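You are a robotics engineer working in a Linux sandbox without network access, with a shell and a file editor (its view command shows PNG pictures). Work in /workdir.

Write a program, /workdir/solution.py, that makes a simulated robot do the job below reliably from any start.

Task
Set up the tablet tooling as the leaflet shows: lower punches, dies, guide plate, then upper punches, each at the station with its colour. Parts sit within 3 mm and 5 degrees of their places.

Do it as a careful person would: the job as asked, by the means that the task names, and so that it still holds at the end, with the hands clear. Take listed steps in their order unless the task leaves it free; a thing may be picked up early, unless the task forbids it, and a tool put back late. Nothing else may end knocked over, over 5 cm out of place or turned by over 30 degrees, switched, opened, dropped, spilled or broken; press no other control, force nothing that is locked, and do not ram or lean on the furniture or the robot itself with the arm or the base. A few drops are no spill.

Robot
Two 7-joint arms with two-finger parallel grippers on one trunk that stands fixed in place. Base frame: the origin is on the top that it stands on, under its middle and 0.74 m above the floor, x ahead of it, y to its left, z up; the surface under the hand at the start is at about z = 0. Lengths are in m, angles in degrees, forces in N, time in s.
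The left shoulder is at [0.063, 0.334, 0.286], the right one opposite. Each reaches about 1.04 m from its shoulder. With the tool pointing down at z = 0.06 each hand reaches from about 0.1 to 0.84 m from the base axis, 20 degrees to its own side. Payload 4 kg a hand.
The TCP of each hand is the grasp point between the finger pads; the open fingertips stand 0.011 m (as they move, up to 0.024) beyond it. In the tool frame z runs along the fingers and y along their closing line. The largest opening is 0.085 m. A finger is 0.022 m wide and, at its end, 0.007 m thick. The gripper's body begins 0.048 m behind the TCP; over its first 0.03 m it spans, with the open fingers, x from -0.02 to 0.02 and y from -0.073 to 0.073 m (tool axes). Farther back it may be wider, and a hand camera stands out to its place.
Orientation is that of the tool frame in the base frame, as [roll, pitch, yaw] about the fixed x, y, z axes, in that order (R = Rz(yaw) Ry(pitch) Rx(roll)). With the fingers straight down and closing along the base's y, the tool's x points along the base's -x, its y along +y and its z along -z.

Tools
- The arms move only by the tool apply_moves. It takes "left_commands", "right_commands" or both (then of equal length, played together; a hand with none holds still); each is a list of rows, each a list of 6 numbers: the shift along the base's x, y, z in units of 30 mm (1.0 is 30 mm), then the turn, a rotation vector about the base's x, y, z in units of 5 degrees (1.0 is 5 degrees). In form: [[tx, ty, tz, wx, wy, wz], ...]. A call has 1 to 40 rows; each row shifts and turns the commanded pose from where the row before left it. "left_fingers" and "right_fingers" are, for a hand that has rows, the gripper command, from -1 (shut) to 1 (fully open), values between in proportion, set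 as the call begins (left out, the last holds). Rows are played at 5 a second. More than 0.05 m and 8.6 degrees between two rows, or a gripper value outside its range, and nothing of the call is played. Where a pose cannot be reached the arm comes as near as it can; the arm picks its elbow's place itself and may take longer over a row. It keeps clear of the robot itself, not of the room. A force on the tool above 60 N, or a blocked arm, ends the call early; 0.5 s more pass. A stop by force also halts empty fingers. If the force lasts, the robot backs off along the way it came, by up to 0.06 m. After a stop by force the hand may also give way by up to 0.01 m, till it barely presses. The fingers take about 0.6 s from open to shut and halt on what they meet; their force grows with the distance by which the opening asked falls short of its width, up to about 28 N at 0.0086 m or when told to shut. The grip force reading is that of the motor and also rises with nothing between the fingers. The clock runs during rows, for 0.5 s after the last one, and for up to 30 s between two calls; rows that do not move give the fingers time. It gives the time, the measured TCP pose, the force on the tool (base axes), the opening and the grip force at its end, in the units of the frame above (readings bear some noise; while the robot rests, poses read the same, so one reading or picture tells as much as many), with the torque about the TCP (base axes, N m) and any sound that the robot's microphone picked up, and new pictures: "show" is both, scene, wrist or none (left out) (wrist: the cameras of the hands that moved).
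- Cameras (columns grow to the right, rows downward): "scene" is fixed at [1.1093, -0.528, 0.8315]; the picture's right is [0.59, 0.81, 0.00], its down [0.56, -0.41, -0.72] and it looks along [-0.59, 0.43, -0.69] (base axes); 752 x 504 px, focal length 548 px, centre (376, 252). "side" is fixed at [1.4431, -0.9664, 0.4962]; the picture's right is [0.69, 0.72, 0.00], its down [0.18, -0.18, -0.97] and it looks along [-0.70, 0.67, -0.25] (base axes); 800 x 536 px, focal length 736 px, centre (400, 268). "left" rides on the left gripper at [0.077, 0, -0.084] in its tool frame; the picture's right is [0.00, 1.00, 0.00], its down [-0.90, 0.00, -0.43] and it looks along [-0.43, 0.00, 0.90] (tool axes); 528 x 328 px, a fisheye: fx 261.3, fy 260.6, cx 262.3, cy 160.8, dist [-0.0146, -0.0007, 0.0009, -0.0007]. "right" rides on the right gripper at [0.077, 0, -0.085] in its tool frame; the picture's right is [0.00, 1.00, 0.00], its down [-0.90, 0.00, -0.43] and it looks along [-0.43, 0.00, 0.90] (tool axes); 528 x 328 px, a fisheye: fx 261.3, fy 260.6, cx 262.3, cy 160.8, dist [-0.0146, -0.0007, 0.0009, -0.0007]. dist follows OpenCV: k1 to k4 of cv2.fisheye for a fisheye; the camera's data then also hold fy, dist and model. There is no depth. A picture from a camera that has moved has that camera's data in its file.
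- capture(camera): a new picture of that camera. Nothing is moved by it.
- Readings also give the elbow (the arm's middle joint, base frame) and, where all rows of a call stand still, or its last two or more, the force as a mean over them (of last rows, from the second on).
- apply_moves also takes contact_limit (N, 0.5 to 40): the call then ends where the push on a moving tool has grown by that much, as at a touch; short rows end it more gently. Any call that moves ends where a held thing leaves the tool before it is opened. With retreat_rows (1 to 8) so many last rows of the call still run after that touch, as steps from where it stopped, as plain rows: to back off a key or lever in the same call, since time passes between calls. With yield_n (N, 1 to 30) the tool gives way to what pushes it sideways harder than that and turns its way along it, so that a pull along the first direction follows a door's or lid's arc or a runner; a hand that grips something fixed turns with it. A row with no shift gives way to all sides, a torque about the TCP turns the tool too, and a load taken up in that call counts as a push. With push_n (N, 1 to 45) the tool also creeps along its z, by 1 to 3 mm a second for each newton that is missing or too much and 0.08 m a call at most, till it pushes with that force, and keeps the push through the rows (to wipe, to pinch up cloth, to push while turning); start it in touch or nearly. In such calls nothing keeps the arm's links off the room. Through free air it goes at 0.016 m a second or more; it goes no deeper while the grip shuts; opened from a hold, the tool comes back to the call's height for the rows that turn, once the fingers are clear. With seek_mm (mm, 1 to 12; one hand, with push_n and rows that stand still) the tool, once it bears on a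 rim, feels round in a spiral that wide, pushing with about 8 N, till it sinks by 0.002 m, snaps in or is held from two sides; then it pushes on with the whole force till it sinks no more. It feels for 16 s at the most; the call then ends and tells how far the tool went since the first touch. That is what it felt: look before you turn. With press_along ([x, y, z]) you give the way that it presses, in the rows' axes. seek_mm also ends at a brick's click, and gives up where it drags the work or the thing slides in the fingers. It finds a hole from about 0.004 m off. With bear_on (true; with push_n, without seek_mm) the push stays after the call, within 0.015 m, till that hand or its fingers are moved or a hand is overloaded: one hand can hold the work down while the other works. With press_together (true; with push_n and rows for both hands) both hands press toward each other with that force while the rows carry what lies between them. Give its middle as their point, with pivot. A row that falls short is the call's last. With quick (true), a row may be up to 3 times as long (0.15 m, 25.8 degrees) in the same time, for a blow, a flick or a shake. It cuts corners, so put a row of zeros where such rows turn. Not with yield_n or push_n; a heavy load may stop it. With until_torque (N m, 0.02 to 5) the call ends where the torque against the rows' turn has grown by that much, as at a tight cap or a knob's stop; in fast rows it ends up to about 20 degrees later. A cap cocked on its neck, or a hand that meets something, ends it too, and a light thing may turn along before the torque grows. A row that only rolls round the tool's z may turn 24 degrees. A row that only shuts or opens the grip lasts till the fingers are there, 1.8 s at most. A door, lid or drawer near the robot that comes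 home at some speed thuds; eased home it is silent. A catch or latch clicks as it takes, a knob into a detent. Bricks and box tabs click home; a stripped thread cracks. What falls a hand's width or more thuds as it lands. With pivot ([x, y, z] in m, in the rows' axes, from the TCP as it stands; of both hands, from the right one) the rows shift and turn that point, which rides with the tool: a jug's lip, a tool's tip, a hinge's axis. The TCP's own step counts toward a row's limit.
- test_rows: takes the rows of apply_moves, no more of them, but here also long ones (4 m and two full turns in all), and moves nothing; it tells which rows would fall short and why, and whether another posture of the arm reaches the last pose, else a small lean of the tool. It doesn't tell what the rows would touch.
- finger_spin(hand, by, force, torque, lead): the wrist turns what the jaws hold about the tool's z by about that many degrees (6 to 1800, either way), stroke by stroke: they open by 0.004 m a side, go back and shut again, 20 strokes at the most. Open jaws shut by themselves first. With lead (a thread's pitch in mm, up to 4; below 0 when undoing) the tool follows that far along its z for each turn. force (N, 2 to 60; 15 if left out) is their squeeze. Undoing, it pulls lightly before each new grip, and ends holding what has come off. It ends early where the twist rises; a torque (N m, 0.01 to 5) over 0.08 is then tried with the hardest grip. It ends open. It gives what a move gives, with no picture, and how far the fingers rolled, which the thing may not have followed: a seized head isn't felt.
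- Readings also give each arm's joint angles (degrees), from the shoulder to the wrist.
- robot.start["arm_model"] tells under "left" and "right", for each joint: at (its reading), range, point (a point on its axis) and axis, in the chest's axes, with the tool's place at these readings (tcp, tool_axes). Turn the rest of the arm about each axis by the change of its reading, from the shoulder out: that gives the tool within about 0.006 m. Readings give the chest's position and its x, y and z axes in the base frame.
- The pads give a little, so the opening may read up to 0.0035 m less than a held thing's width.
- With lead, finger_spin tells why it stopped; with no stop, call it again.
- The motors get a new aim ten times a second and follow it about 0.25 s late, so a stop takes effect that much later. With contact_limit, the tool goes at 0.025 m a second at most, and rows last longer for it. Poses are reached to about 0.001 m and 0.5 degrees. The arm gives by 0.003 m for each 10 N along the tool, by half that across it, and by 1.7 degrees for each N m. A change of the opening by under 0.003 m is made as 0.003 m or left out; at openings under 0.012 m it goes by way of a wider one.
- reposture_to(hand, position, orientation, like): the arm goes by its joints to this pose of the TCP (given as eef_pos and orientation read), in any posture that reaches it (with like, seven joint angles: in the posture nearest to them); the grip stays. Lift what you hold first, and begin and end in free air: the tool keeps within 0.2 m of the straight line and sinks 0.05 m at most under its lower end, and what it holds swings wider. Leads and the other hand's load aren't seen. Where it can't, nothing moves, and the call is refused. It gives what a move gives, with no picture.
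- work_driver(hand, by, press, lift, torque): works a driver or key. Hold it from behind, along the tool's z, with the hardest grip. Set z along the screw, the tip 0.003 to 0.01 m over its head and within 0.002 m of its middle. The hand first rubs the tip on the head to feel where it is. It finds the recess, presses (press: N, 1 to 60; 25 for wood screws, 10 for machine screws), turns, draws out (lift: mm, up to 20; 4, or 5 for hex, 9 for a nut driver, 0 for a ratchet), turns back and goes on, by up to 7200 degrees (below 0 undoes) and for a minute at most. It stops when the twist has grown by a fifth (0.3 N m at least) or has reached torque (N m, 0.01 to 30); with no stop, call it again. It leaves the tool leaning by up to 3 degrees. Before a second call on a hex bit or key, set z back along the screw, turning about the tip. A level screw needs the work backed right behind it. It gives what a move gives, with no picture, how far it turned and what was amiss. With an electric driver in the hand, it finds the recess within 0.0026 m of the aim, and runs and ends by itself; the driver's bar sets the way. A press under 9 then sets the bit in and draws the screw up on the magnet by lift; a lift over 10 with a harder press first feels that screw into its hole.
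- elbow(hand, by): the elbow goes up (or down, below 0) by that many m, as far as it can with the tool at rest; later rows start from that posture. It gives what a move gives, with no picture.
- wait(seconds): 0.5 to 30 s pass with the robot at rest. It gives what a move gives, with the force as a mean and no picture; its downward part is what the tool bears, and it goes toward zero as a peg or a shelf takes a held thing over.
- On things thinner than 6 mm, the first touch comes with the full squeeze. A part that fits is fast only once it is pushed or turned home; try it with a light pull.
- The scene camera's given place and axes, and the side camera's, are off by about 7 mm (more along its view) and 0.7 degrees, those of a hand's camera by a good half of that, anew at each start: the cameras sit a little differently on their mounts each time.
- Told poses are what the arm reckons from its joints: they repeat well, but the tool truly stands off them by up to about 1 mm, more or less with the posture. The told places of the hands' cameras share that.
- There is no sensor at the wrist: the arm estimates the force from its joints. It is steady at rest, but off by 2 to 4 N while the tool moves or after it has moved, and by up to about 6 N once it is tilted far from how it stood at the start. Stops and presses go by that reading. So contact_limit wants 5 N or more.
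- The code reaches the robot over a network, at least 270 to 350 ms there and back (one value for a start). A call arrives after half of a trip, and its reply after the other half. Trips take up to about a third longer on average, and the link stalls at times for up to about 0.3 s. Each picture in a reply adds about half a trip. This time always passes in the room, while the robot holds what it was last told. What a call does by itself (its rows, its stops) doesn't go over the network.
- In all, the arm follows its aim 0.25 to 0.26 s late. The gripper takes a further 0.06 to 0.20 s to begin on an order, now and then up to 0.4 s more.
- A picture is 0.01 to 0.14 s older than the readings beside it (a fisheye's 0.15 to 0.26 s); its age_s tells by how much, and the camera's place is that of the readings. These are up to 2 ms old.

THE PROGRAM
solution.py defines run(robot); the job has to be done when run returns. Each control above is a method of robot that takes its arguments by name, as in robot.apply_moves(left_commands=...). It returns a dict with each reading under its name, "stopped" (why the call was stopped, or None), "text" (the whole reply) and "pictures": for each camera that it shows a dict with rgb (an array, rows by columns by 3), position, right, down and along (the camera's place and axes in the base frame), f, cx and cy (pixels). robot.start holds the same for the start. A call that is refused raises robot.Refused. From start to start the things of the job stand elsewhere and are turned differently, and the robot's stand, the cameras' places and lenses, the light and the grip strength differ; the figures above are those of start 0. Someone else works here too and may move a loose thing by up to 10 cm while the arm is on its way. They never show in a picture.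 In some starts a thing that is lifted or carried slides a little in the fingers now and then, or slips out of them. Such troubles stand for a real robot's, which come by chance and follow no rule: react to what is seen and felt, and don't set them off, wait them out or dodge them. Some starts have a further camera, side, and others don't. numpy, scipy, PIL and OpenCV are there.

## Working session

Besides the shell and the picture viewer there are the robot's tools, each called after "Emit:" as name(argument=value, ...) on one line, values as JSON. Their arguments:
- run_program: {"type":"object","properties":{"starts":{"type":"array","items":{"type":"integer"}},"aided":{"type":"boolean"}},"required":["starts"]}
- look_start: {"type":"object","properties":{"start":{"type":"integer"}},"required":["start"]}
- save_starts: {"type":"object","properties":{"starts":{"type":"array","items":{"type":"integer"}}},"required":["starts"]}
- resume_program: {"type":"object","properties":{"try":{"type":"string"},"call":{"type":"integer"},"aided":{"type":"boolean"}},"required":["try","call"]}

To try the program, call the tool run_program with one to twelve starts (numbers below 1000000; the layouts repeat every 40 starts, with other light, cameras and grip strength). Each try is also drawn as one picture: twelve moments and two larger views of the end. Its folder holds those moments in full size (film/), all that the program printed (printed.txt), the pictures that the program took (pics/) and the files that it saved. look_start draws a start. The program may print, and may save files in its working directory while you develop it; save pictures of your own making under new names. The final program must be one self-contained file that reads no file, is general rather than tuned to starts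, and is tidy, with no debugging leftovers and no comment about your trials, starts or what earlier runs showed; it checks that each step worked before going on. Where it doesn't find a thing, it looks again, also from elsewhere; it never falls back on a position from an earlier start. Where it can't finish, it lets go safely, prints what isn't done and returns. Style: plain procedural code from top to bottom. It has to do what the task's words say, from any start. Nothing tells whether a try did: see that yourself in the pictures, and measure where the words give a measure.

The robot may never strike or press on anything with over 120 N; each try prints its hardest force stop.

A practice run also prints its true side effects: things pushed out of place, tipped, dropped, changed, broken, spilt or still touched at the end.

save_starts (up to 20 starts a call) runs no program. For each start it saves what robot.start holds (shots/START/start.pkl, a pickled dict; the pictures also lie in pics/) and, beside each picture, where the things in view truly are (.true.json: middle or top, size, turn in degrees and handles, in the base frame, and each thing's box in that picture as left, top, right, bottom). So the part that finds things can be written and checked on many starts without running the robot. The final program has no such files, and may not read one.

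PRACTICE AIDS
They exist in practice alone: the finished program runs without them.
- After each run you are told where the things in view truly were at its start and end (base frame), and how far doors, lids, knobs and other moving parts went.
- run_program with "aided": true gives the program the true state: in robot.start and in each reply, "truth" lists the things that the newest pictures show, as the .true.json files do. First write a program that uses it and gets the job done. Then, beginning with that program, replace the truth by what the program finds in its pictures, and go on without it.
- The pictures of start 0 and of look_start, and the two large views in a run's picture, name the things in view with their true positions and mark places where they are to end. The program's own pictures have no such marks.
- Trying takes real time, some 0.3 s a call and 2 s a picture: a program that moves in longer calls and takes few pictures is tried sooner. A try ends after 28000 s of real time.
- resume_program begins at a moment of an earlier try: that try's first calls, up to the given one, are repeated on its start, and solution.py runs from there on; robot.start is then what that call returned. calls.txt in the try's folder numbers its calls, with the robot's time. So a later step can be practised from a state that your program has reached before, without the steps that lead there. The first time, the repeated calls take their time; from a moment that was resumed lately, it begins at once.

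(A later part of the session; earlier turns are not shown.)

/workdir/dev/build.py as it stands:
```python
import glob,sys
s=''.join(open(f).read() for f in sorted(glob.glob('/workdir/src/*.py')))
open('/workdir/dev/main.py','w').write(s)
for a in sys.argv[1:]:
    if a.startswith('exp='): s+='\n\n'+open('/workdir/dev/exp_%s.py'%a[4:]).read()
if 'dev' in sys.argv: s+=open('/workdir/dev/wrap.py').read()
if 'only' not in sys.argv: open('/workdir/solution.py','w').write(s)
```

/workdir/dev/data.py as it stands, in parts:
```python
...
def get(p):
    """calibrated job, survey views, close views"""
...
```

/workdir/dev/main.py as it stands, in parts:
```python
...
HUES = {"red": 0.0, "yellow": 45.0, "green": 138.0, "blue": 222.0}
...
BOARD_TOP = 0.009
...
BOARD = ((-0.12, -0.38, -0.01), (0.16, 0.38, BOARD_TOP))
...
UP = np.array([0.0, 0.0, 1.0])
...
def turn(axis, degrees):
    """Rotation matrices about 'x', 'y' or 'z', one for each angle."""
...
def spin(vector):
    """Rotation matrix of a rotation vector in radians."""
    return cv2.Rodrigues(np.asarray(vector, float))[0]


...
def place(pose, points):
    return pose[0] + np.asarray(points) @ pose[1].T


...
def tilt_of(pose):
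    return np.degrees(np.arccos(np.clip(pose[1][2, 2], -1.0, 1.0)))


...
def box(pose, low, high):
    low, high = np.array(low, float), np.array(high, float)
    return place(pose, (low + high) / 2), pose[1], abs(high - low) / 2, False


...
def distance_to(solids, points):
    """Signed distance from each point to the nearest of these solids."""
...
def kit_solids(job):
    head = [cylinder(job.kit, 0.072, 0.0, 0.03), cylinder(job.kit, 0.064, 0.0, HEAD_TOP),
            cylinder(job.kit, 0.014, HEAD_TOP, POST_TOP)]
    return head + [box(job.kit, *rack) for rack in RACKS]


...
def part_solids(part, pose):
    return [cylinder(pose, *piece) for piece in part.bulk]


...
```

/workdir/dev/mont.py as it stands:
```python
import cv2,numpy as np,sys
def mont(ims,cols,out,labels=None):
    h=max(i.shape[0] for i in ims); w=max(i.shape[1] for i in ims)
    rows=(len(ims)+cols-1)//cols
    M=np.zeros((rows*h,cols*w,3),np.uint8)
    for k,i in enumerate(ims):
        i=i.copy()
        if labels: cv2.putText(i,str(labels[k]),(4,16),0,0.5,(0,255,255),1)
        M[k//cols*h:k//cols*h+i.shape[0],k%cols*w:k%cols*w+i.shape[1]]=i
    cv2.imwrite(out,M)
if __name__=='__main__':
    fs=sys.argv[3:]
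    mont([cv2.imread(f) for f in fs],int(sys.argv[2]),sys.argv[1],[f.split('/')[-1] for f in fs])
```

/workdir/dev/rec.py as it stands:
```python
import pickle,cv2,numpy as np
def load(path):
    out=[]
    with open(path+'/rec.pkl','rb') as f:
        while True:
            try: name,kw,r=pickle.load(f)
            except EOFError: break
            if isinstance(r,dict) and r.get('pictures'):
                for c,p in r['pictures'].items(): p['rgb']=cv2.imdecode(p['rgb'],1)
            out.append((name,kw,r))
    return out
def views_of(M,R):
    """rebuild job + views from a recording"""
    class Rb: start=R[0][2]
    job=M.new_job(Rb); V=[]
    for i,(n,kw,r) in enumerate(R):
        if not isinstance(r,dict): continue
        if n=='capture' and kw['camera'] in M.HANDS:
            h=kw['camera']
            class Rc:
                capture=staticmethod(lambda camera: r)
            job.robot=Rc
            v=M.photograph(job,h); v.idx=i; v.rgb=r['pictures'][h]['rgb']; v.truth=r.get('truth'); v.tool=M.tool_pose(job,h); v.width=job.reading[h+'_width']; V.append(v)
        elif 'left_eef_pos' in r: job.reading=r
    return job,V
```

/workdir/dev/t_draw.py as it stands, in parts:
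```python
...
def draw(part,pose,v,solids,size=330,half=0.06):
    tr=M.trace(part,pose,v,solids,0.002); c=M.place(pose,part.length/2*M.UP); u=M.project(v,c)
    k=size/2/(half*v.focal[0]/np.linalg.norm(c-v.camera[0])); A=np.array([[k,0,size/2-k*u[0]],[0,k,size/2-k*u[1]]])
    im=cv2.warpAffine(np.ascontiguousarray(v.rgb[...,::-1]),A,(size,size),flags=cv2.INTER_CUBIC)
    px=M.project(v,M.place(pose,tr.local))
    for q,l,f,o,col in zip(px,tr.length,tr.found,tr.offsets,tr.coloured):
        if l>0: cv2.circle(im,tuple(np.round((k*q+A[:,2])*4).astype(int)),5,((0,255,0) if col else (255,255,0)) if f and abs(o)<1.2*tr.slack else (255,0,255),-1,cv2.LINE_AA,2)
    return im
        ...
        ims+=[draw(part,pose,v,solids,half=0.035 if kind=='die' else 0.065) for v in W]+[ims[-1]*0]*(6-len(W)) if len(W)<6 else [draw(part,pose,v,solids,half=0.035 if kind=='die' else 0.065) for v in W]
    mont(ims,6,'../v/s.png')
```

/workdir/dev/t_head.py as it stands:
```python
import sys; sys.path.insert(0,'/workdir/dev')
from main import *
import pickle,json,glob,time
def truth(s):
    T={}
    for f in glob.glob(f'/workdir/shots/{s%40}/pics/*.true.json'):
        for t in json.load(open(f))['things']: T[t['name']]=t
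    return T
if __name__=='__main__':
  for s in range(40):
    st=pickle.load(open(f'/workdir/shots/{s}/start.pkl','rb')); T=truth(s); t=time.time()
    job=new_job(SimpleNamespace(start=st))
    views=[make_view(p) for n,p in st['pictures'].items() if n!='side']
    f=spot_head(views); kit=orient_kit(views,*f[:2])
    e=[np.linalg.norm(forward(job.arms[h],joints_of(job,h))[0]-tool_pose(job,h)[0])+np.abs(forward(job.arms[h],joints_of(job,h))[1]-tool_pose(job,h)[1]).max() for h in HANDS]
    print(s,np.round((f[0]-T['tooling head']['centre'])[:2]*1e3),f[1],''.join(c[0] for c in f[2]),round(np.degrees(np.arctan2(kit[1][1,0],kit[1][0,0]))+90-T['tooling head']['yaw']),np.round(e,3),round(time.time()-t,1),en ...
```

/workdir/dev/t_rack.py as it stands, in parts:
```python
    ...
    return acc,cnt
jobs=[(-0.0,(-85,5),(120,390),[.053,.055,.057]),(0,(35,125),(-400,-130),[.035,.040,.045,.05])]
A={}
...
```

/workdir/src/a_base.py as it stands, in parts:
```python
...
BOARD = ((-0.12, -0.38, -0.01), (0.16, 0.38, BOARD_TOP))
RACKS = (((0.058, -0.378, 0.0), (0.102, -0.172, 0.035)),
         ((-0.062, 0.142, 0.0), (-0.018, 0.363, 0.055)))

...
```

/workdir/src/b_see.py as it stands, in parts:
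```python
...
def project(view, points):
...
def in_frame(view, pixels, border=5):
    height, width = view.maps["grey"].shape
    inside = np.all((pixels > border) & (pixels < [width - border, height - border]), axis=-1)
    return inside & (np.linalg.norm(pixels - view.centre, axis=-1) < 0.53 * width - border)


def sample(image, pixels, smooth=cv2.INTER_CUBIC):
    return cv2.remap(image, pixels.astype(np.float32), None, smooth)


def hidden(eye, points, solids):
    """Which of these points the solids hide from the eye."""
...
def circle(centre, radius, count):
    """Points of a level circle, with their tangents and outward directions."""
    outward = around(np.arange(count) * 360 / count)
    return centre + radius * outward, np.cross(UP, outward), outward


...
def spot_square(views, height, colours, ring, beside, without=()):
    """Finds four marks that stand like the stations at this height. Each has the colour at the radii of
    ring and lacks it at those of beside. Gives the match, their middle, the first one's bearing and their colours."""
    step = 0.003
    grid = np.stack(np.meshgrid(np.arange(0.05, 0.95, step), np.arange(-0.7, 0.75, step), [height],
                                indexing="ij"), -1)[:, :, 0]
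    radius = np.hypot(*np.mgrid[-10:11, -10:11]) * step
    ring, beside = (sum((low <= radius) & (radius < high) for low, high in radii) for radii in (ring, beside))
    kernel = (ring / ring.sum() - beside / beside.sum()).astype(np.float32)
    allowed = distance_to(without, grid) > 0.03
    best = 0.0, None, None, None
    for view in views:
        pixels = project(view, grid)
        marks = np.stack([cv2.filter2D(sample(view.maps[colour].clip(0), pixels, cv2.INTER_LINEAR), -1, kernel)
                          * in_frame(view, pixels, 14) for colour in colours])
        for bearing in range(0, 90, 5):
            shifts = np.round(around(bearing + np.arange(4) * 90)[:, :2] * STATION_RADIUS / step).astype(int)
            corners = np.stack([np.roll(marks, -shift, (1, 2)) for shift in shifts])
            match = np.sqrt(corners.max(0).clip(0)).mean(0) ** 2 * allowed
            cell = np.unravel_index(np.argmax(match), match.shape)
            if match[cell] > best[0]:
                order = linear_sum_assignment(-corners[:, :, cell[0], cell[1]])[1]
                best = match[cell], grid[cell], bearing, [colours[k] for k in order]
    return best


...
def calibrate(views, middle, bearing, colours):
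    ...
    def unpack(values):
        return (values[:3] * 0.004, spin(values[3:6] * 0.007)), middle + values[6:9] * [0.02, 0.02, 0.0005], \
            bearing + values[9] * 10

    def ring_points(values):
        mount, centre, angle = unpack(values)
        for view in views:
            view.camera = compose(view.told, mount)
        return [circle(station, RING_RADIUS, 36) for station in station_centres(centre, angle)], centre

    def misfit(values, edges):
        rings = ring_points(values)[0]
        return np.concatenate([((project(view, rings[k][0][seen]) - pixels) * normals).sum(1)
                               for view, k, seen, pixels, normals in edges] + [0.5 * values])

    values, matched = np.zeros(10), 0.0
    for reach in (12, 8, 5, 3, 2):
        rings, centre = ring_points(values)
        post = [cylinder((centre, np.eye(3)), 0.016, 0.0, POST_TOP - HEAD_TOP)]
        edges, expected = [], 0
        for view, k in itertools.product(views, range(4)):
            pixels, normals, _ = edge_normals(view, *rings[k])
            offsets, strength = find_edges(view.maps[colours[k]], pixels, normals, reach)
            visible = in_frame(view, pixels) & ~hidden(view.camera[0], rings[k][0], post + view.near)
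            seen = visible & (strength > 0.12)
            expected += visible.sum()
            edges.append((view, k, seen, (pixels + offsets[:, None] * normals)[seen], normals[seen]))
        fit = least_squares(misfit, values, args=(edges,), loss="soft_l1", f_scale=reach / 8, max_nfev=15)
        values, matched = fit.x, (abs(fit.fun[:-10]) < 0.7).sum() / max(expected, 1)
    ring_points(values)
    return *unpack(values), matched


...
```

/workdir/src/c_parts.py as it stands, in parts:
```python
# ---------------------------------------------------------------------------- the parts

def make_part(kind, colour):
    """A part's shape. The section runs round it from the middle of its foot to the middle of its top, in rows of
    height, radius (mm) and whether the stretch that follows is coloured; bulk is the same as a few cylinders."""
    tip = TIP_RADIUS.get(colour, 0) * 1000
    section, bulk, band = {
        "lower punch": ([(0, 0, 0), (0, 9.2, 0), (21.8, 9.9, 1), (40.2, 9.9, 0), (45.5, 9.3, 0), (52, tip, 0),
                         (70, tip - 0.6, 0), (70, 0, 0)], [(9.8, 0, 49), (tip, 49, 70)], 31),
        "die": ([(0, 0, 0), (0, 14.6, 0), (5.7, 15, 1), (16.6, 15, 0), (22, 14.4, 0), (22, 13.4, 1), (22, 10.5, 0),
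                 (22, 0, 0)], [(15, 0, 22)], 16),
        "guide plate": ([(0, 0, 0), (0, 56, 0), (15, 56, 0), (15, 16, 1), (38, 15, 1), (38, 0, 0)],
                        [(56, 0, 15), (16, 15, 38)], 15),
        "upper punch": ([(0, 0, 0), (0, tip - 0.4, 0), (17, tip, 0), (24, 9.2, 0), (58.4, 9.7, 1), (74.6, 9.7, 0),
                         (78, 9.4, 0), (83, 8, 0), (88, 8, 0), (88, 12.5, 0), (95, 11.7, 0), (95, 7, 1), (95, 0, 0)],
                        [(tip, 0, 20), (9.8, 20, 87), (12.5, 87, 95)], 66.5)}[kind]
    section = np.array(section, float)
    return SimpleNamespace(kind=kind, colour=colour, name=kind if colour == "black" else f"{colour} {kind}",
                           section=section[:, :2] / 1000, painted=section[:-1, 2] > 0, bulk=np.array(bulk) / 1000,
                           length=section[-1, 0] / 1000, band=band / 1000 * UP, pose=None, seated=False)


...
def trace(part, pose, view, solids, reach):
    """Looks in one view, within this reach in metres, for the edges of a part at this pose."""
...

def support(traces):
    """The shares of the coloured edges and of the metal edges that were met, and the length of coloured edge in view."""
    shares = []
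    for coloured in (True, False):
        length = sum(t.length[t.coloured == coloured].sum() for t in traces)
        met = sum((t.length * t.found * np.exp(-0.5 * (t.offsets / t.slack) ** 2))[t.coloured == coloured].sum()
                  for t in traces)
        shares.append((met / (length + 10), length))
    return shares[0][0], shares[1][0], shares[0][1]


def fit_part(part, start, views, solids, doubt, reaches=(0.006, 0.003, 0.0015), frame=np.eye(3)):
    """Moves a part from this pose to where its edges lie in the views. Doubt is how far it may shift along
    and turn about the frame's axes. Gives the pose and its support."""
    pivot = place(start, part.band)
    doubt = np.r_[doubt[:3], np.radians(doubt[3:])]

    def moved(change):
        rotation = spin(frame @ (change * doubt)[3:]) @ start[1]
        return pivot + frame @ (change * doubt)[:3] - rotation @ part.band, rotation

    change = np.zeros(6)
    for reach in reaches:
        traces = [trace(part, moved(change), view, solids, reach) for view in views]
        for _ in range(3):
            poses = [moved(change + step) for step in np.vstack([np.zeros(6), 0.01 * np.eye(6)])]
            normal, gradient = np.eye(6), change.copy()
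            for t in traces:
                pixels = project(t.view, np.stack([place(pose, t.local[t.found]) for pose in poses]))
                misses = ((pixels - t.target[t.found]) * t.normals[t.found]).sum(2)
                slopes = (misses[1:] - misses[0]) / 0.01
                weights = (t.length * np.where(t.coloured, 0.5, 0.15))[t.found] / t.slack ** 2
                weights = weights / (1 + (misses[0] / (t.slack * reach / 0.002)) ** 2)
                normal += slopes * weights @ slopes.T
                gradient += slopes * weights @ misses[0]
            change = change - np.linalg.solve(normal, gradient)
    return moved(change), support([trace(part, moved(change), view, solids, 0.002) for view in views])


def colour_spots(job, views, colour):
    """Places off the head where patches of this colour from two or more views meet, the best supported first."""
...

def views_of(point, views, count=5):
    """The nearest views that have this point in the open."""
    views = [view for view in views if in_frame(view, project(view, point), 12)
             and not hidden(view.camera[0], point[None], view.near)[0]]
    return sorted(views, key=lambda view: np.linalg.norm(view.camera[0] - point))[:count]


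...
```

View /workdir/v/s.png

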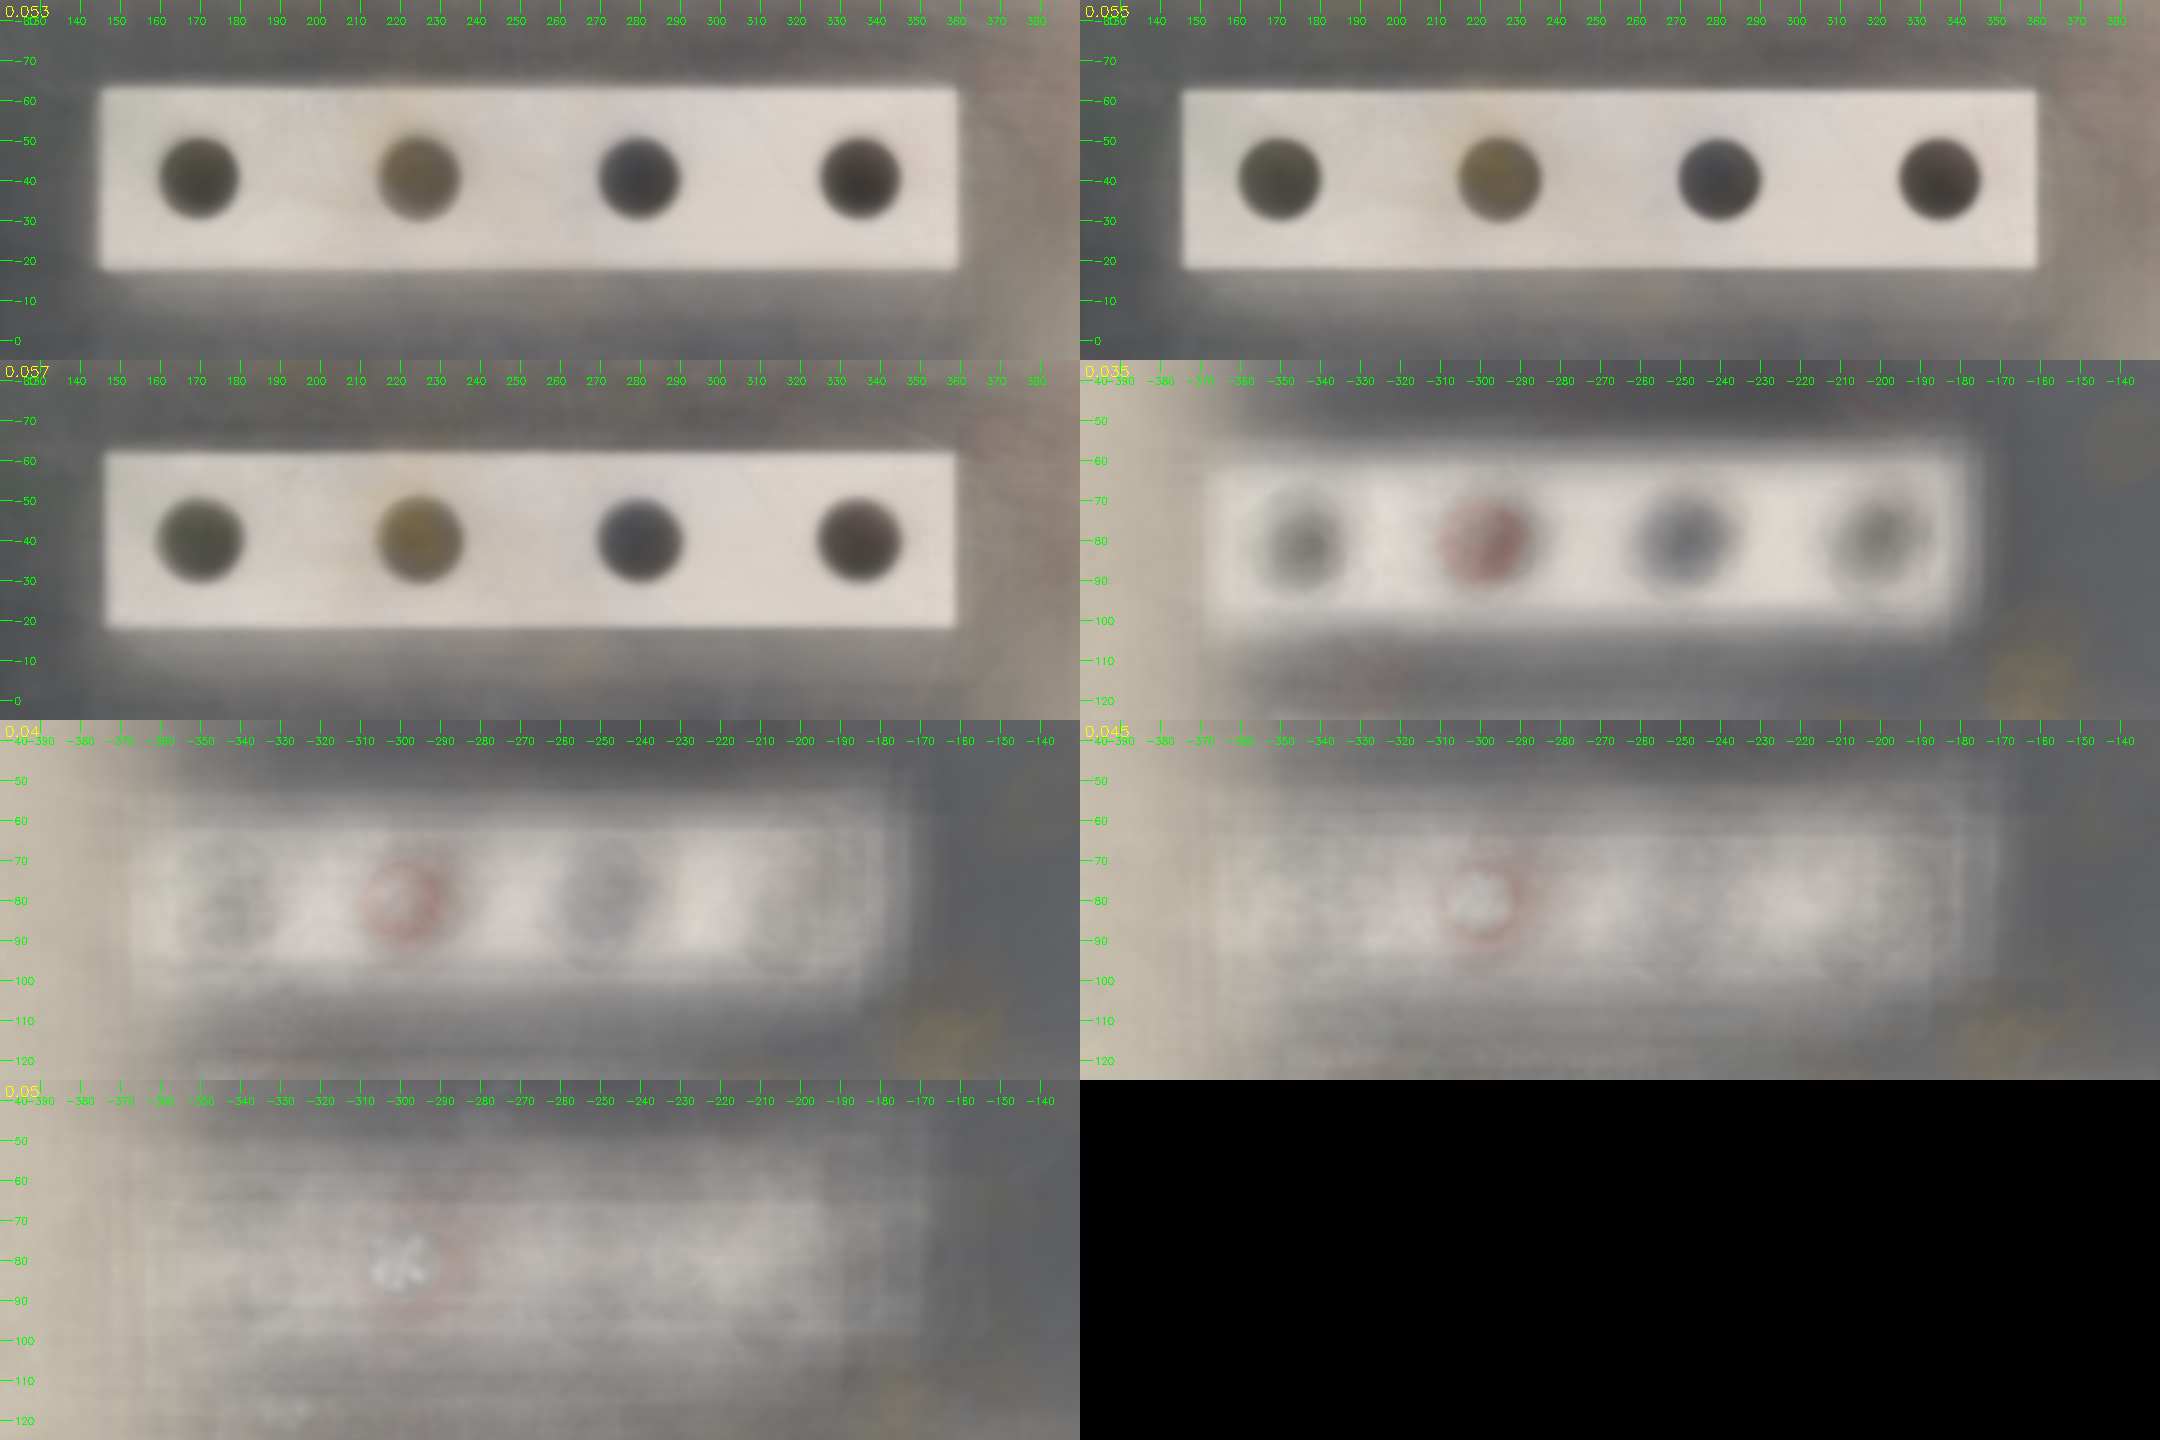

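```bash
cd /workdir/dev; sed -i 's/\[.053,.055,.057\]/[]/; s/\[.035,.040,.045,.05\]/[.023,.025,.027,.029,.031]/' t_rack.py; python3 t_rack.py
```

```text
1 0.023 x 57.75 18.8 102.5 -15.4
1 0.023 y -372.75 10.8 -177.5 -20.6
1 0.025 x 58.0 26.3 102.0 -20.4
1 0.025 y -372.0 12.1 -178.0 -25.1
1 0.027 x 57.75 17.2 101.75 -13.5
1 0.027 y -371.25 8.0 -178.5 -14.3
1 0.029 x 58.0 9.6 101.75 -8.2
1 0.029 y -370.5 5.9 -179.5 -8.1
1 0.031 x 59.25 6.4 101.25 -5.6
1 0.031 y -370.0 4.3 -180.5 -5.8
```

```bash
cd /workdir && python3 - <<'EOF'
p='/workdir/src/a_base.py'; s=open(p).read()
s=s.replace('''RACKS = (((0.058, -0.378, 0.0), (0.102, -0.172, 0.035)),
         ((-0.062, 0.142, 0.0), (-0.018, 0.363, 0.055)))''','''RACKS = (((0.058, -0.372, 0.0), (0.102, -0.178, 0.025)),
         ((-0.062, 0.146, 0.0), (-0.018, 0.359, 0.055)))''')
open(p,'w').write(s)
p='/workdir/src/b_see.py'; s=open(p).read()
old=s[s.index("    def misfit(values, edges):"):s.index("    values, matched = np.zeros(10), 0.0")]
new='''    def misfit(values, edges, scale):
        rings = ring_points(values)[0]
        misses = np.concatenate([((project(view, rings[k][0][seen]) - pixels) * normals).sum(1)
                                 for view, k, seen, pixels, normals in edges])
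        return np.r_[misses / (1 + (misses / scale) ** 2) ** 0.25, 3 * values]

'''
s=s.replace(old,new)
s=s.replace('''least_squares(misfit, values, args=(edges,), loss="soft_l1", f_scale=reach / 8, max_nfev=15)''','''least_squares(misfit, values, args=(edges, reach / 4), max_nfev=15)''')
s=s.replace("middle + values[6:9] * [0.02, 0.02, 0.0005]","middle + values[6:9] * [0.03, 0.03, 0.0003]").replace("bearing + values[9] * 10","bearing + values[9] * 15")
s=s.replace("(abs(fit.fun[:-10]) < 0.7)","(abs(fit.fun[:-10]) < 0.6)")
open(p,'w').write(s)
EOF
python3 dev/build.py only; cd dev; rm ../runs/008*/cal.pkl; python3 t_dims.py | grep -v " m"; python3 - <<'EOF'
from data import *
for p in sorted(glob.glob('../runs/008_*')):
    C=pickle.load(open(p+'/cal.pkl','rb'))
    print(p[-8:],*[ '%s %s %s %.2f %.2f |'%(C[h][0][0]*1e3,np.degrees(cv2.Rodrigues(C[h][0][1])[0].ravel()),C[h][1]*1e3,C[h][2]%45,C[h][3]) for h in C])
EOF
```

```text
('die', 'rim z16.6 r15.0 out(+1 z) C') 728 [-0.79 -0.33  0.13]
('die', 'rim z22.0 r10.5 out(+0 z) C blue') 696 [-0.23 -0.06  0.09]
('die', 'rim z22.0 r10.5 out(+0 z) C green') 719 [-0.3  -0.11  0.07]
('die', 'rim z22.0 r10.5 out(+0 z) C red') 700 [-0.18  0.03  0.23]
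('die', 'rim z22.0 r10.5 out(+0 z) C yellow') 453 [0.02 0.27 0.54]
('die', 'rim z22.0 r13.4 out(-0 z) C') 2975 [-0.26 -0.06  0.19]
('die', 'rim z5.7 r15.0 out(-1 z) C') 686 [-0.06  0.42  0.83]
('die', 'side 6 C') 656 [-2.5  -1.82  0.71]
('guide plate', 'rim z15.0 r16.0 out(-1 z) C') 182 [-1.73 -1.19 -0.86]
('guide plate', 'rim z15.0 rhole out(+0 z) C') 1119 [-0.77 -0.42 -0.05]
('guide plate', 'rim z38.0 r15.0 out(-0 z) C') 288 [-1.26 -0.6   0.01]
('guide plate', 'side 15 C') 335 [-0.25  0.11  0.48]
('lower punch', 'rim z21.8 r9.9 out(-1 z) C') 395 [-1.29 -0.53  0.18]
('lower punch', 'rim z40.2 r9.9 out(+1 z) C') 440 [-0.13  0.41  1.  ]
('lower punch', 'side 22 C') 855 [-0.24  0.16  0.44]
('upper punch', 'rim z58.4 r9.7 out(-1 z) C') 533 [-0.33  0.29  0.81]
('upper punch', 'rim z74.6 r9.7 out(+1 z) C') 534 [-0.83 -0.39  0.23]
('upper punch', 'rim z95.0 r7.0 out(-0 z) C') 1658 [-0.38 -0.09  0.17]
('upper punch', 'side 58 C') 664 [-0.37  0.06  0.48]
upper punch [-0.09 -0.25  0.79  0.59] [0.47 0.38 0.04 0.07]
guide plate [-0.11  0.16  0.74  0.71] [0.47 0.39 0.05 0.07]
lower punch [ 0.19 -0.18  0.7   0.62] [0.71 0.56 0.08 0.09]
die [ 0.2  -0.21  0.88  0.61] [0.79 0.54 0.03 0.06]
8_start1 [ 0.03 -0.24 -5.39] [-0.33  0.02  0.04] [514.1  124.12  89.03] 0.29 0.97 | [ 1.64  2.04 -1.51] [0.08 0.02 0.28] [514.84 124.67  88.93] 0.06 0.95 |
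8_start2 [ 2.14 -2.81 -1.3 ] [-0.12 -0.02  0.06] [565.54 175.22  89.  ] 0.17 1.00 | [ 5.18 -1.28 12.15] [-0.03 -0.06  0.14] [565.47 174.87  89.08] 45.00 0.96 |
_start20 [-2.54 -1.72 -5.02] [-0.04  0.1  -0.12] [564.63  74.52  89.03] 44.90 0.98 | [-0.57 -3.58 11.37] [-0.13  0.01 -0.44] [564.76  74.51  89.08] 44.95 0.99 |
_start21 [-1.63  0.29 -2.91] [-0.23  0.11  0.02] [514.26 125.77  89.01] 44.88 0.98 | [ 0.72 -1.83  2.39] [ 0.04 -0.03  0.07] [516.21 125.33  89.  ] 44.90 0.97 |
_start22 [-0.71  0.27 -3.82] [-0.25  0.15 -0.01] [564.79 175.09  89.  ] 0.32 0.98 | [1.62 0.16 8.13] [ 0.02 -0.05  0.08] [564.83 175.28  89.02] 44.99 0.94 |
_start23 [-3.25  1.09  2.44] [-0.11  0.03 -0.07] [564.91  25.09  89.04] 44.98 0.96 | [-0.06 -0.75  8.77] [ 0.02 -0.11 -0.18] [564.32  24.17  89.12] 44.91 0.93 |
_start31 [-3.29  3.03 -8.42] [-0.38 -0.14  0.04] [565.71  25.22  88.99] 44.96 0.99 | [ 2.63 -3.73  3.31] [-0.26  0.66 -0.72] [565.15  25.17  89.02] 44.98 1.00 |
_start36 [-4.41  1.55  7.21] [ 0.07  0.19 -0.14] [564.78  75.01  89.05] 0.05 0.97 | [ 1.03 -0.69 -0.18] [ 0.16 -0.02 -0.29] [565.88  75.62  89.02] 0.10 0.92 |
_start39 [ 0.73 -1.47  1.47] [ 0.   0.3 -0.2] [487.93  28.3   89.05] 44.96 0.97 | [-2.76  2.14  2.97] [-0.    0.31  0.07] [487.48  28.66  88.99] 0.07 0.94 |
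8_start9 [-0.09 -3.88 10.45] [ 0.21  0.2  -0.06] [564.82  74.34  89.1 ] 0.12 0.97 | [-0.94  0.71  3.57] [-0.04 -0.17 -0.2 ] [566.23  74.08  88.99] 44.96 0.98 |
```

```bash
cd /workdir && python3 - <<'EOF'
p='/workdir/src/b_see.py'; s=open(p).read()
s=s.replace("(values[:3] * 0.004, spin(values[3:6] * 0.007))","(values[:3] * [0.003, 0.003, 0.007], spin(values[3:6] * 0.006))")
old=s[s.index("            corners = np.stack([np.roll(marks"):s.index("            cell = np.unravel_index")]
new='''            corners = np.stack([np.roll(marks, -shift, (1, 2)) for shift in shifts])
            match = np.minimum(corners.max(0).mean(0), corners.max(1).mean(0)) ** 2 * allowed
'''
s=s.replace(old,new)
s=s.replace('''                          * in_frame(view, pixels, 14) for colour in colours])
''','''                          for colour in colours])
        marks = np.sqrt(marks.clip(0, 0.4)) * in_frame(view, pixels, 14)
''')
open(p,'w').write(s)
EOF
python3 dev/build.py only; cd dev; rm ../runs/008*/cal.pkl; python3 t_head.py | tail -3; cat > t_plate.py <<'EOF'
from data import *
import time
for p in sorted(glob.glob('../runs/00[78]_*')):
    job,S,C,T=get(p); solids=M.kit_solids(job); t=T['guide plate']; out=[]
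    for v in S:
        pl=M.spot_square([v],0.024,['black'],[(0,0.008)],[(0.012,0.017)],solids)
        if pl[1] is not None: out.append('%.2f%s'%(pl[0],'*' if np.linalg.norm(pl[1]-t['centre'])<0.015 else ''))
    print(p[-8:],t['tilt'],*sorted(out)[::-1][:12])
EOF
python3 t_plate.py
```

```text
34 [-2. -6.] 45 ygbr 0 [0.005 0.014] 0.6 | 35 [-6. -5.] 45 ygbr 0 [0.004 0.012] 0.6
36 [1. 2.] 45 ygbr 0 [0.004 0.003] 0.6 | 37 [-8.  5.] 45 ygbr 0 [0.012 0.012] 0.6
38 [ 1. -4.] 45 ygbr 0 [0.008 0.014] 0.6 | 39 [-3.  1.] 0 rygb 0 [0.01  0.013] 0.6
7_start0 0 0.40* 0.40* 0.40* 0.40* 0.40* 0.38* 0.37* 0.31* 0.27* 0.17 0.16* 0.16
7_start7 9 0.40* 0.38* 0.32* 0.30* 0.27* 0.26* 0.25* 0.24* 0.23* 0.16 0.16 0.15
8_start1 0 0.40* 0.33* 0.32* 0.30* 0.30* 0.29* 0.27* 0.26* 0.20* 0.17* 0.16 0.16
8_start2 8 0.40* 0.31* 0.31* 0.24* 0.20* 0.16 0.15 0.15 0.14 0.14 0.14 0.14
_start20 0 0.39* 0.39* 0.39* 0.38* 0.38* 0.36* 0.35* 0.34* 0.21* 0.17* 0.17 0.15
_start21 8 0.40* 0.34* 0.33* 0.31* 0.27* 0.23* 0.20* 0.19* 0.17* 0.17 0.15 0.15
_start22 0 0.40* 0.40* 0.40* 0.36* 0.33* 0.27* 0.25* 0.24* 0.22* 0.22* 0.21* 0.16*
_start23 0 0.39* 0.35* 0.34* 0.34* 0.33* 0.31* 0.24* 0.16 0.15 0.14 0.14 0.14
_start31 0 0.40* 0.40* 0.40* 0.38* 0.36* 0.36* 0.33* 0.20* 0.17 0.16 0.15 0.15
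_start36 0 0.39* 0.37* 0.36* 0.36* 0.35* 0.32* 0.31* 0.23* 0.18* 0.16 0.15 0.15
_start39 8 0.40* 0.37* 0.36* 0.36* 0.30* 0.22* 0.21* 0.21* 0.21* 0.17 0.15 0.15
8_start9 0 0.40* 0.40* 0.40* 0.36* 0.36* 0.35* 0.33* 0.28* 0.16 0.16 0.15 0.15
```

```bash
cd /workdir && python3 - <<'EOF'
p='/workdir/src/c_parts.py'; s=open(p).read()
old=s[s.index("def support(traces):"):s.index("def fit_part(")]
new='''def merit_of(traces):
    """How much of a part's outline was met, from 0 to 1."""
    merit = 0.0
    for coloured, weight in ((True, 0.6), (False, 0.4)):
        length = sum(t.length[t.coloured == coloured].sum() for t in traces)
        met = sum((t.length * t.found * np.exp(-0.5 * (t.offsets / t.slack) ** 2))[t.coloured == coloured].sum()
                  for t in traces)
        merit += weight * met / (length + 10)
    return merit


'''
s=s.replace(old,new)
s=s.replace("Gives the pose and its support.","Gives the fit's merit and the pose.")
s=s.replace("    return moved(change), support([trace(part, moved(change), view, solids, 0.002) for view in views])","    return merit_of([trace(part, moved(change), view, solids, 0.002) for view in views]), moved(change)")
s=s[:s.index("def views_of(")]+'''def views_of(job, point, views):
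    """The five nearest views that have this point in the open, by one hand if it has enough of them."""
    cover = [solid for solid in kit_solids(job) if distance_to([solid], point[None])[0] > 0.004]
    views = [view for view in views if in_frame(view, project(view, point), 12)
             and not hidden(view.camera[0], point[None], view.near + cover)[0]]
    views.sort(key=lambda view: np.linalg.norm(view.camera[0] - point))
    own = [view for view in views if view.hand == views[0].hand]
    return (own if len(own) > 2 else views)[:5]


def surroundings(job, part):
    """What may hide a part."""
    others = [other for other in job.parts if other is not part and other.pose and other.in_place_of_sight]
    return kit_solids(job) + [solid for other in others for solid in part_solids(other, other.pose)]


def floor_at(job, point):
    return BOARD_TOP * (distance_to([box(job.kit, *BOARD)], point[None] * [1, 1, 0])[0] < 0)


def refine(job, part, pose, views):
    """Fits a part from near this pose. One that stands upright is then set on its floor."""
    solids = surroundings(job, part)
    merit, pose = fit_part(part, pose, views, solids, (0.006,) * 3 + (10,) * 3, (0.005, 0.003, 0.0015))
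    floor = floor_at(job, pose[0])
    if tilt_of(pose) < {"die": 13, "guide plate": 2.5}.get(part.kind, 8) and abs(pose[0][2] - floor) < 0.0045:
        bearing = np.degrees(np.arctan2(pose[1][1, 0], pose[1][0, 0]))
        upright = place(pose, part.band) * [1, 1, 0] + floor * UP, turn("z", bearing)
        merit, pose = fit_part(part, upright, views, solids, (0.003, 0.003, 0.0002, 0.01, 0.01, 2), (0.003, 0.0015))
    return merit, pose


def match_part(job, part, spot, views):
    """The best fit of a punch or die whose colour shows at this spot, as its merit and its pose."""
    floor, poses = floor_at(job, spot), []
    if -0.015 < spot[2] - floor - part.band[2] < (0.04 if part.kind == "upper punch" else 0.02):
        poses.append((spot * [1, 1, 0] + floor * UP, np.eye(3)))
    if spot[2] < 0.045 or not poses:
        for tilt, step in ((30, 60), (90, 30)) if part.kind == "die" else ((90, 18),):
            poses += [(spot - rotation @ part.band, rotation)
                      for rotation in turn("z", np.arange(0, 360, step)) @ turn("y", tilt)]
    solids = kit_solids(job)
    rough = [fit_part(part, pose, views[:3], solids, (0.006,) * 3 + (8,) * 3, (0.006,)) for pose in poses]
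    rough.sort(key=lambda fit: -fit[0])
    return max((refine(job, part, pose, views) for _, pose in rough[:3]), key=lambda fit: fit[0])


def search(job, views, parts):
    """Looks for these parts anywhere in the views, and notes the poses of those that are found."""
    for part in parts:
        part.pose = None
        if part.kind == "guide plate":
            match, middle, bearing, _ = spot_square(views, 0.024, ["black"], [(0, 0.008)], [(0.012, 0.017)], kit_solids(job))
            if match > 0.15:
                merit, pose = refine(job, part, (middle - part.band, turn("z", bearing)), views_of(job, middle, views))
                merit, pose = refine(job, part, pose, views_of(job, middle, views))
                part.pose, part.merit = (pose if merit > FAIR_MATCH else None), merit
    for colour in HUES:
        wanted = [part for part in parts if part.colour == colour]
        known = [place(part.pose, part.band) for part in job.parts if part.colour == colour and part.pose]
        fits = [[(0.0, None)] for _ in wanted]
        chosen = []
        for spot in colour_spots(job, views, colour) if wanted else ():
            near = views_of(job, spot, views)
            if len(near) < 2 or any(np.linalg.norm(spot - band) < 0.018 for band in known):
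                continue
            for part, own in zip(wanted, fits):
                merit, pose = match_part(job, part, spot, near)
                own += [(merit, pose)] * (merit > FAIR_MATCH)
            chosen = max((choice for choice in itertools.product(*fits) if apart(wanted, choice, known)),
                         key=lambda choice: sum(merit for merit, _ in choice))
            if all(merit > GOOD_MATCH for merit, _ in chosen):
                break
        for part, (merit, pose) in zip(wanted, chosen):
            part.pose, part.merit = pose, merit


def apart(parts, fits, known):
    """Whether these fits claim different patches of colour."""
    bands = known + [place(pose, part.band) for part, (_, pose) in zip(parts, fits) if pose]
    return all(np.linalg.norm(a - b) > 0.015 for a, b in itertools.combinations(bands, 2))


'''
s=s.replace(" and other.in_place_of_sight","").replace("own += [(merit, pose)] * (merit > FAIR_MATCH)","own += [(merit, pose)] if merit > FAIR_MATCH else []")
s=s.replace("# ---------------------------------------------------------------------------- the parts\n\n","# ---------------------------------------------------------------------------- the parts\n\nFAIR_MATCH, GOOD_MATCH = 0.42, 0.62\n\n\n")
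s=s.replace('''(15, 56, 0), (15, 16, 1), (38, 15, 1), (38, 0, 0)],
                        [(56, 0, 15), (16, 15, 38)], 15)''','''(16, 55.7, 0), (16, 16, 1), (38, 15, 1), (38, 0, 0)],
                        [(56, 0, 16), (16, 16, 38)], 16)''')
open(p,'w').write(s)
EOF
python3 dev/build.py only; cd dev; cat > t_search.py <<'EOF'
from data import *
import time
def parts(): return [M.make_part(k,c) for k in M.SEAT_HEIGHT for c in (['black'] if 'plate' in k else M.HUES)]
if __name__=='__main__':
  for p in sys.argv[1:]:
    job,S,C,T=get(p); job.parts=parts(); t0=time.time(); M.search(job,S,job.parts); out=[]
    for q in job.parts:
        t=T[q.name]
        if not q.pose: out.append(q.name+' MISSING'); continue
        e=(M.place(q.pose,q.length/2*M.UP)-t['centre'])*1e3; dt=M.tilt_of(q.pose)-t['tilt']
        out.append('%.2f'%q.merit+('' if np.linalg.norm(e)<2 and abs(dt)<2.5 and t['tilt']<45 else '(%s t%d %s %.0f)'%(q.name,t['tilt'],np.round(e,1),dt)))
    print(p[-8:],'%.0fs'%(time.time()-t0),*out,flush=True)
    pickle.dump({q.name:q.pose for q in job.parts},open(p+'/poses.pkl','wb'))
EOF
ls -d ../runs/00[78]* | xargs -P2 -n6 python3 t_search.py
```

```text
7_start0 35s 0.73(red lower punch t90 [-1.7  0.2  0.6] 3) 0.71 0.57 0.66 0.73 0.67(yellow die t31 [-1.2  2.  -1.1] 4) green die MISSING 0.75 0.68 0.62(red upper punch t87 [-0.3 -0.7 -2. ] -1) 0.70 0.70 0.71
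_start22 37s 0.63 0.66(yellow lower punch t90 [-0.1 -0.4  1.5] -1) 0.53 0.63 0.74 0.62 0.72 0.73 0.70 0.74(red upper punch t98 [-0.1 -1.1  0.4] 0) 0.69 0.64 0.63
7_start7 29s 0.71 0.68 0.64 0.72 0.75 0.73 0.81 0.81 0.72 0.58(red upper punch t87 [ 0.6  0.5 -0.2] 2) 0.72 0.70 0.72
_start23 33s 0.67(red lower punch t90 [-2.  -1.   0.5] 2) 0.63 0.56(green lower punch t90 [-2.1 -1.1  0.7] 4) 0.57 0.67 0.68 green die MISSING 0.70 0.65 0.69(red upper punch t90 [ 0.  -1.   0.2] 1) 0.67 0.64 0.74
_start31 20s 0.74 0.72 0.72 0.72(blue lower punch t90 [-0.6 -0.7 -0.1] 2) 0.84 0.75 0.81 0.81 0.70 0.76 0.67 0.69 0.70
8_start1 33s 0.65 0.67 0.51 0.61 0.76 0.63 green die MISSING 0.77 0.67 0.56(red upper punch t87 [-0.2 -0.8 -0.7] 1) 0.67 0.68 0.68
_start36 20s 0.69 0.67 0.59 0.69 0.75 0.65 0.50(green die t0 [ 1.3  0.1 -4.9] 7) 0.77 0.69 0.71(red upper punch t87 [-0.2 -0.2  0.4] 0) 0.72(yellow upper punch t98 [ 0.7 -0.2  0.5] 1) 0.74 0.75
8_start2 26s 0.74 0.73 0.53 0.69 0.79 0.74 0.72 0.77 0.81 0.80(red upper punch t97 [ 0.7 -0.7 -0.9] 1) 0.73 0.67 0.74
_start39 39s 0.66 0.61 0.58 0.67 0.74 0.71 green die MISSING 0.77 0.79 0.71 0.73 0.69 0.70
_start20 31s 0.71 0.70 0.63 0.73(blue lower punch t90 [-0.2 -0.5  0.7] 1) 0.82 0.78 0.77 0.82 0.71 0.73(red upper punch t95 [ 0.2 -1.4 -0.9] 1) 0.71 0.76 0.72
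8_start9 32s 0.70 0.66 0.64(green lower punch t90 [ 0.1 -1.4  0.2] 1) 0.69(blue lower punch t90 [ 0.4 -1.6  0.1] 1) 0.78 0.75 0.45(green die t0 [-0.4 -1.8 -5.5] 13) 0.79 0.60 0.63(red upper punch t87 [ 0.3 -0.7 -0.7] -1) 0.74 0.61 0.67
_start21 33s 0.68 0.73 0.66 0.69 0.74 0.71 0.77 0.78 0.71 0.58(red upper punch t87 [-1.8  0.6  0.3] 1) 0.56(yellow upper punch t87 [-2.   0.   0.4] 1) 0.73 0.68
```

```bash
cd /workdir/dev; cat > t_col.py <<'EOF'
from data import *
for p in sorted(glob.glob('../runs/00[78]_*')):
    job,S,C,T=get(p); line=p[-8:]
    for h in M.HANDS:
        W=[v for v in S if v.hand==h][:5]
        for c in M.HUES:
            pts=M.circle(job.stations[h][c],0.0195,36)[0]
            rgb=np.median(np.vstack([M.sample(v.rgb,M.project(v,pts)[None])[0] for v in W]),0)
            st=np.median([M.sample(v.maps[c],M.project(v,pts)[None])[0] for v in W])
            r,g,b=rgb; line+=' %s %.2f h%3.0f v%3d'%(c[0],st,np.degrees(np.arctan2((g-b)*.866,r-(g+b)/2)),rgb.max())
        line+=' |'
    print(line)
EOF
python3 t_col.py; cat > t_one.py <<'EOF'
from data import *
from t_search import parts
from t_draw import draw
from mont import mont
job,S,C,T=get(sys.argv[1]); job.parts=parts(); q=[q for q in job.parts if q.name==sys.argv[2]][0]; c=np.array(T[q.name]['centre'])
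spots=M.colour_spots(job,S,q.colour); print([np.round((s-c)*1e3) for s in spots]); s=min(spots,key=lambda s:np.linalg.norm(s-c))
W=M.views_of(job,s,S); m,pose=M.match_part(job,q,s,W); print(m,(M.place(pose,q.length/2*M.UP)-c)*1e3,M.tilt_of(pose))
ims=[draw(q,pose,v,M.kit_solids(job),half=.04) for v in W]
for v in W:
    v.rgb=np.repeat(np.clip(v.maps[q.colour]*500+100,0,255).astype(np.uint8)[...,None],3,2); ims.append(draw(q,pose,v,M.kit_solids(job),half=.04))
mont(ims,len(W),'../v/s.png')
EOF
python3 t_one.py ../runs/008_start23 "green die"
```

```text
7_start0 r 0.54 h -1 v145 y 0.54 h 46 v177 g 0.34 h136 v 98 b 0.46 h-135 v137 | r 0.53 h -0 v158 y 0.55 h 44 v187 g 0.34 h136 v104 b 0.43 h-135 v145 |
7_start7 r 0.52 h  2 v140 y 0.56 h 45 v172 g 0.30 h132 v102 b 0.43 h-135 v134 | r 0.54 h  3 v138 y 0.57 h 43 v166 g 0.28 h128 v 95 b 0.40 h-137 v118 |
8_start1 r 0.53 h  2 v129 y 0.56 h 45 v153 g 0.28 h129 v 89 b 0.42 h-138 v108 | r 0.50 h  3 v138 y 0.54 h 44 v163 g 0.26 h126 v 94 b 0.38 h-136 v115 |
8_start2 r 0.57 h  1 v175 y 0.56 h 45 v204 g 0.29 h128 v121 b 0.42 h-134 v158 | r 0.54 h  1 v171 y 0.56 h 43 v204 g 0.26 h129 v117 b 0.40 h-133 v147 |
_start20 r 0.54 h  3 v135 y 0.54 h 42 v169 g 0.26 h127 v 95 b 0.40 h-136 v112 | r 0.55 h  2 v156 y 0.56 h 42 v189 g 0.28 h126 v105 b 0.40 h-134 v129 |
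_start21 r 0.52 h  1 v157 y 0.52 h 44 v186 g 0.28 h131 v109 b 0.39 h-133 v140 | r 0.52 h  1 v143 y 0.54 h 47 v175 g 0.35 h134 v106 b 0.45 h-136 v136 |
_start22 r 0.52 h  2 v157 y 0.53 h 48 v189 g 0.34 h132 v117 b 0.45 h-137 v145 | r 0.48 h  2 v148 y 0.53 h 46 v176 g 0.32 h133 v109 b 0.43 h-137 v139 |
_start23 r 0.52 h  2 v147 y 0.53 h 45 v178 g 0.26 h130 v 99 b 0.38 h-134 v128 | r 0.48 h  1 v146 y 0.52 h 47 v177 g 0.30 h132 v105 b 0.41 h-136 v137 |
_start31 r 0.55 h  1 v127 y 0.55 h 45 v158 g 0.32 h133 v 89 b 0.45 h-136 v114 | r 0.54 h  0 v139 y 0.56 h 44 v170 g 0.33 h133 v 98 b 0.43 h-135 v124 |
_start36 r 0.54 h  2 v169 y 0.55 h 47 v201 g 0.29 h129 v121 b 0.42 h-136 v150 | r 0.49 h  1 v151 y 0.50 h 51 v174 g 0.36 h134 v112 b 0.45 h-137 v145 |
_start39 r 0.53 h  1 v116 y 0.56 h 46 v142 g 0.32 h135 v 80 b 0.44 h-136 v110 | r 0.54 h  2 v135 y 0.55 h 43 v164 g 0.29 h131 v 91 b 0.41 h-135 v120 |
8_start9 r 0.53 h  1 v133 y 0.53 h 43 v164 g 0.26 h129 v 92 b 0.39 h-136 v112 | r 0.53 h  2 v144 y 0.58 h 45 v178 g 0.33 h132 v104 b 0.44 h-137 v126 |
[array([-10., 304.,  46.]), array([ 250., -169.,   -5.]), array([-11., 305.,  85.]), array([  1.,   0., -14.]), array([-130.,  431.,   55.])]
0.2097497174306452 [  2.34  -1.98 -17.59] 17.31428217881591
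```

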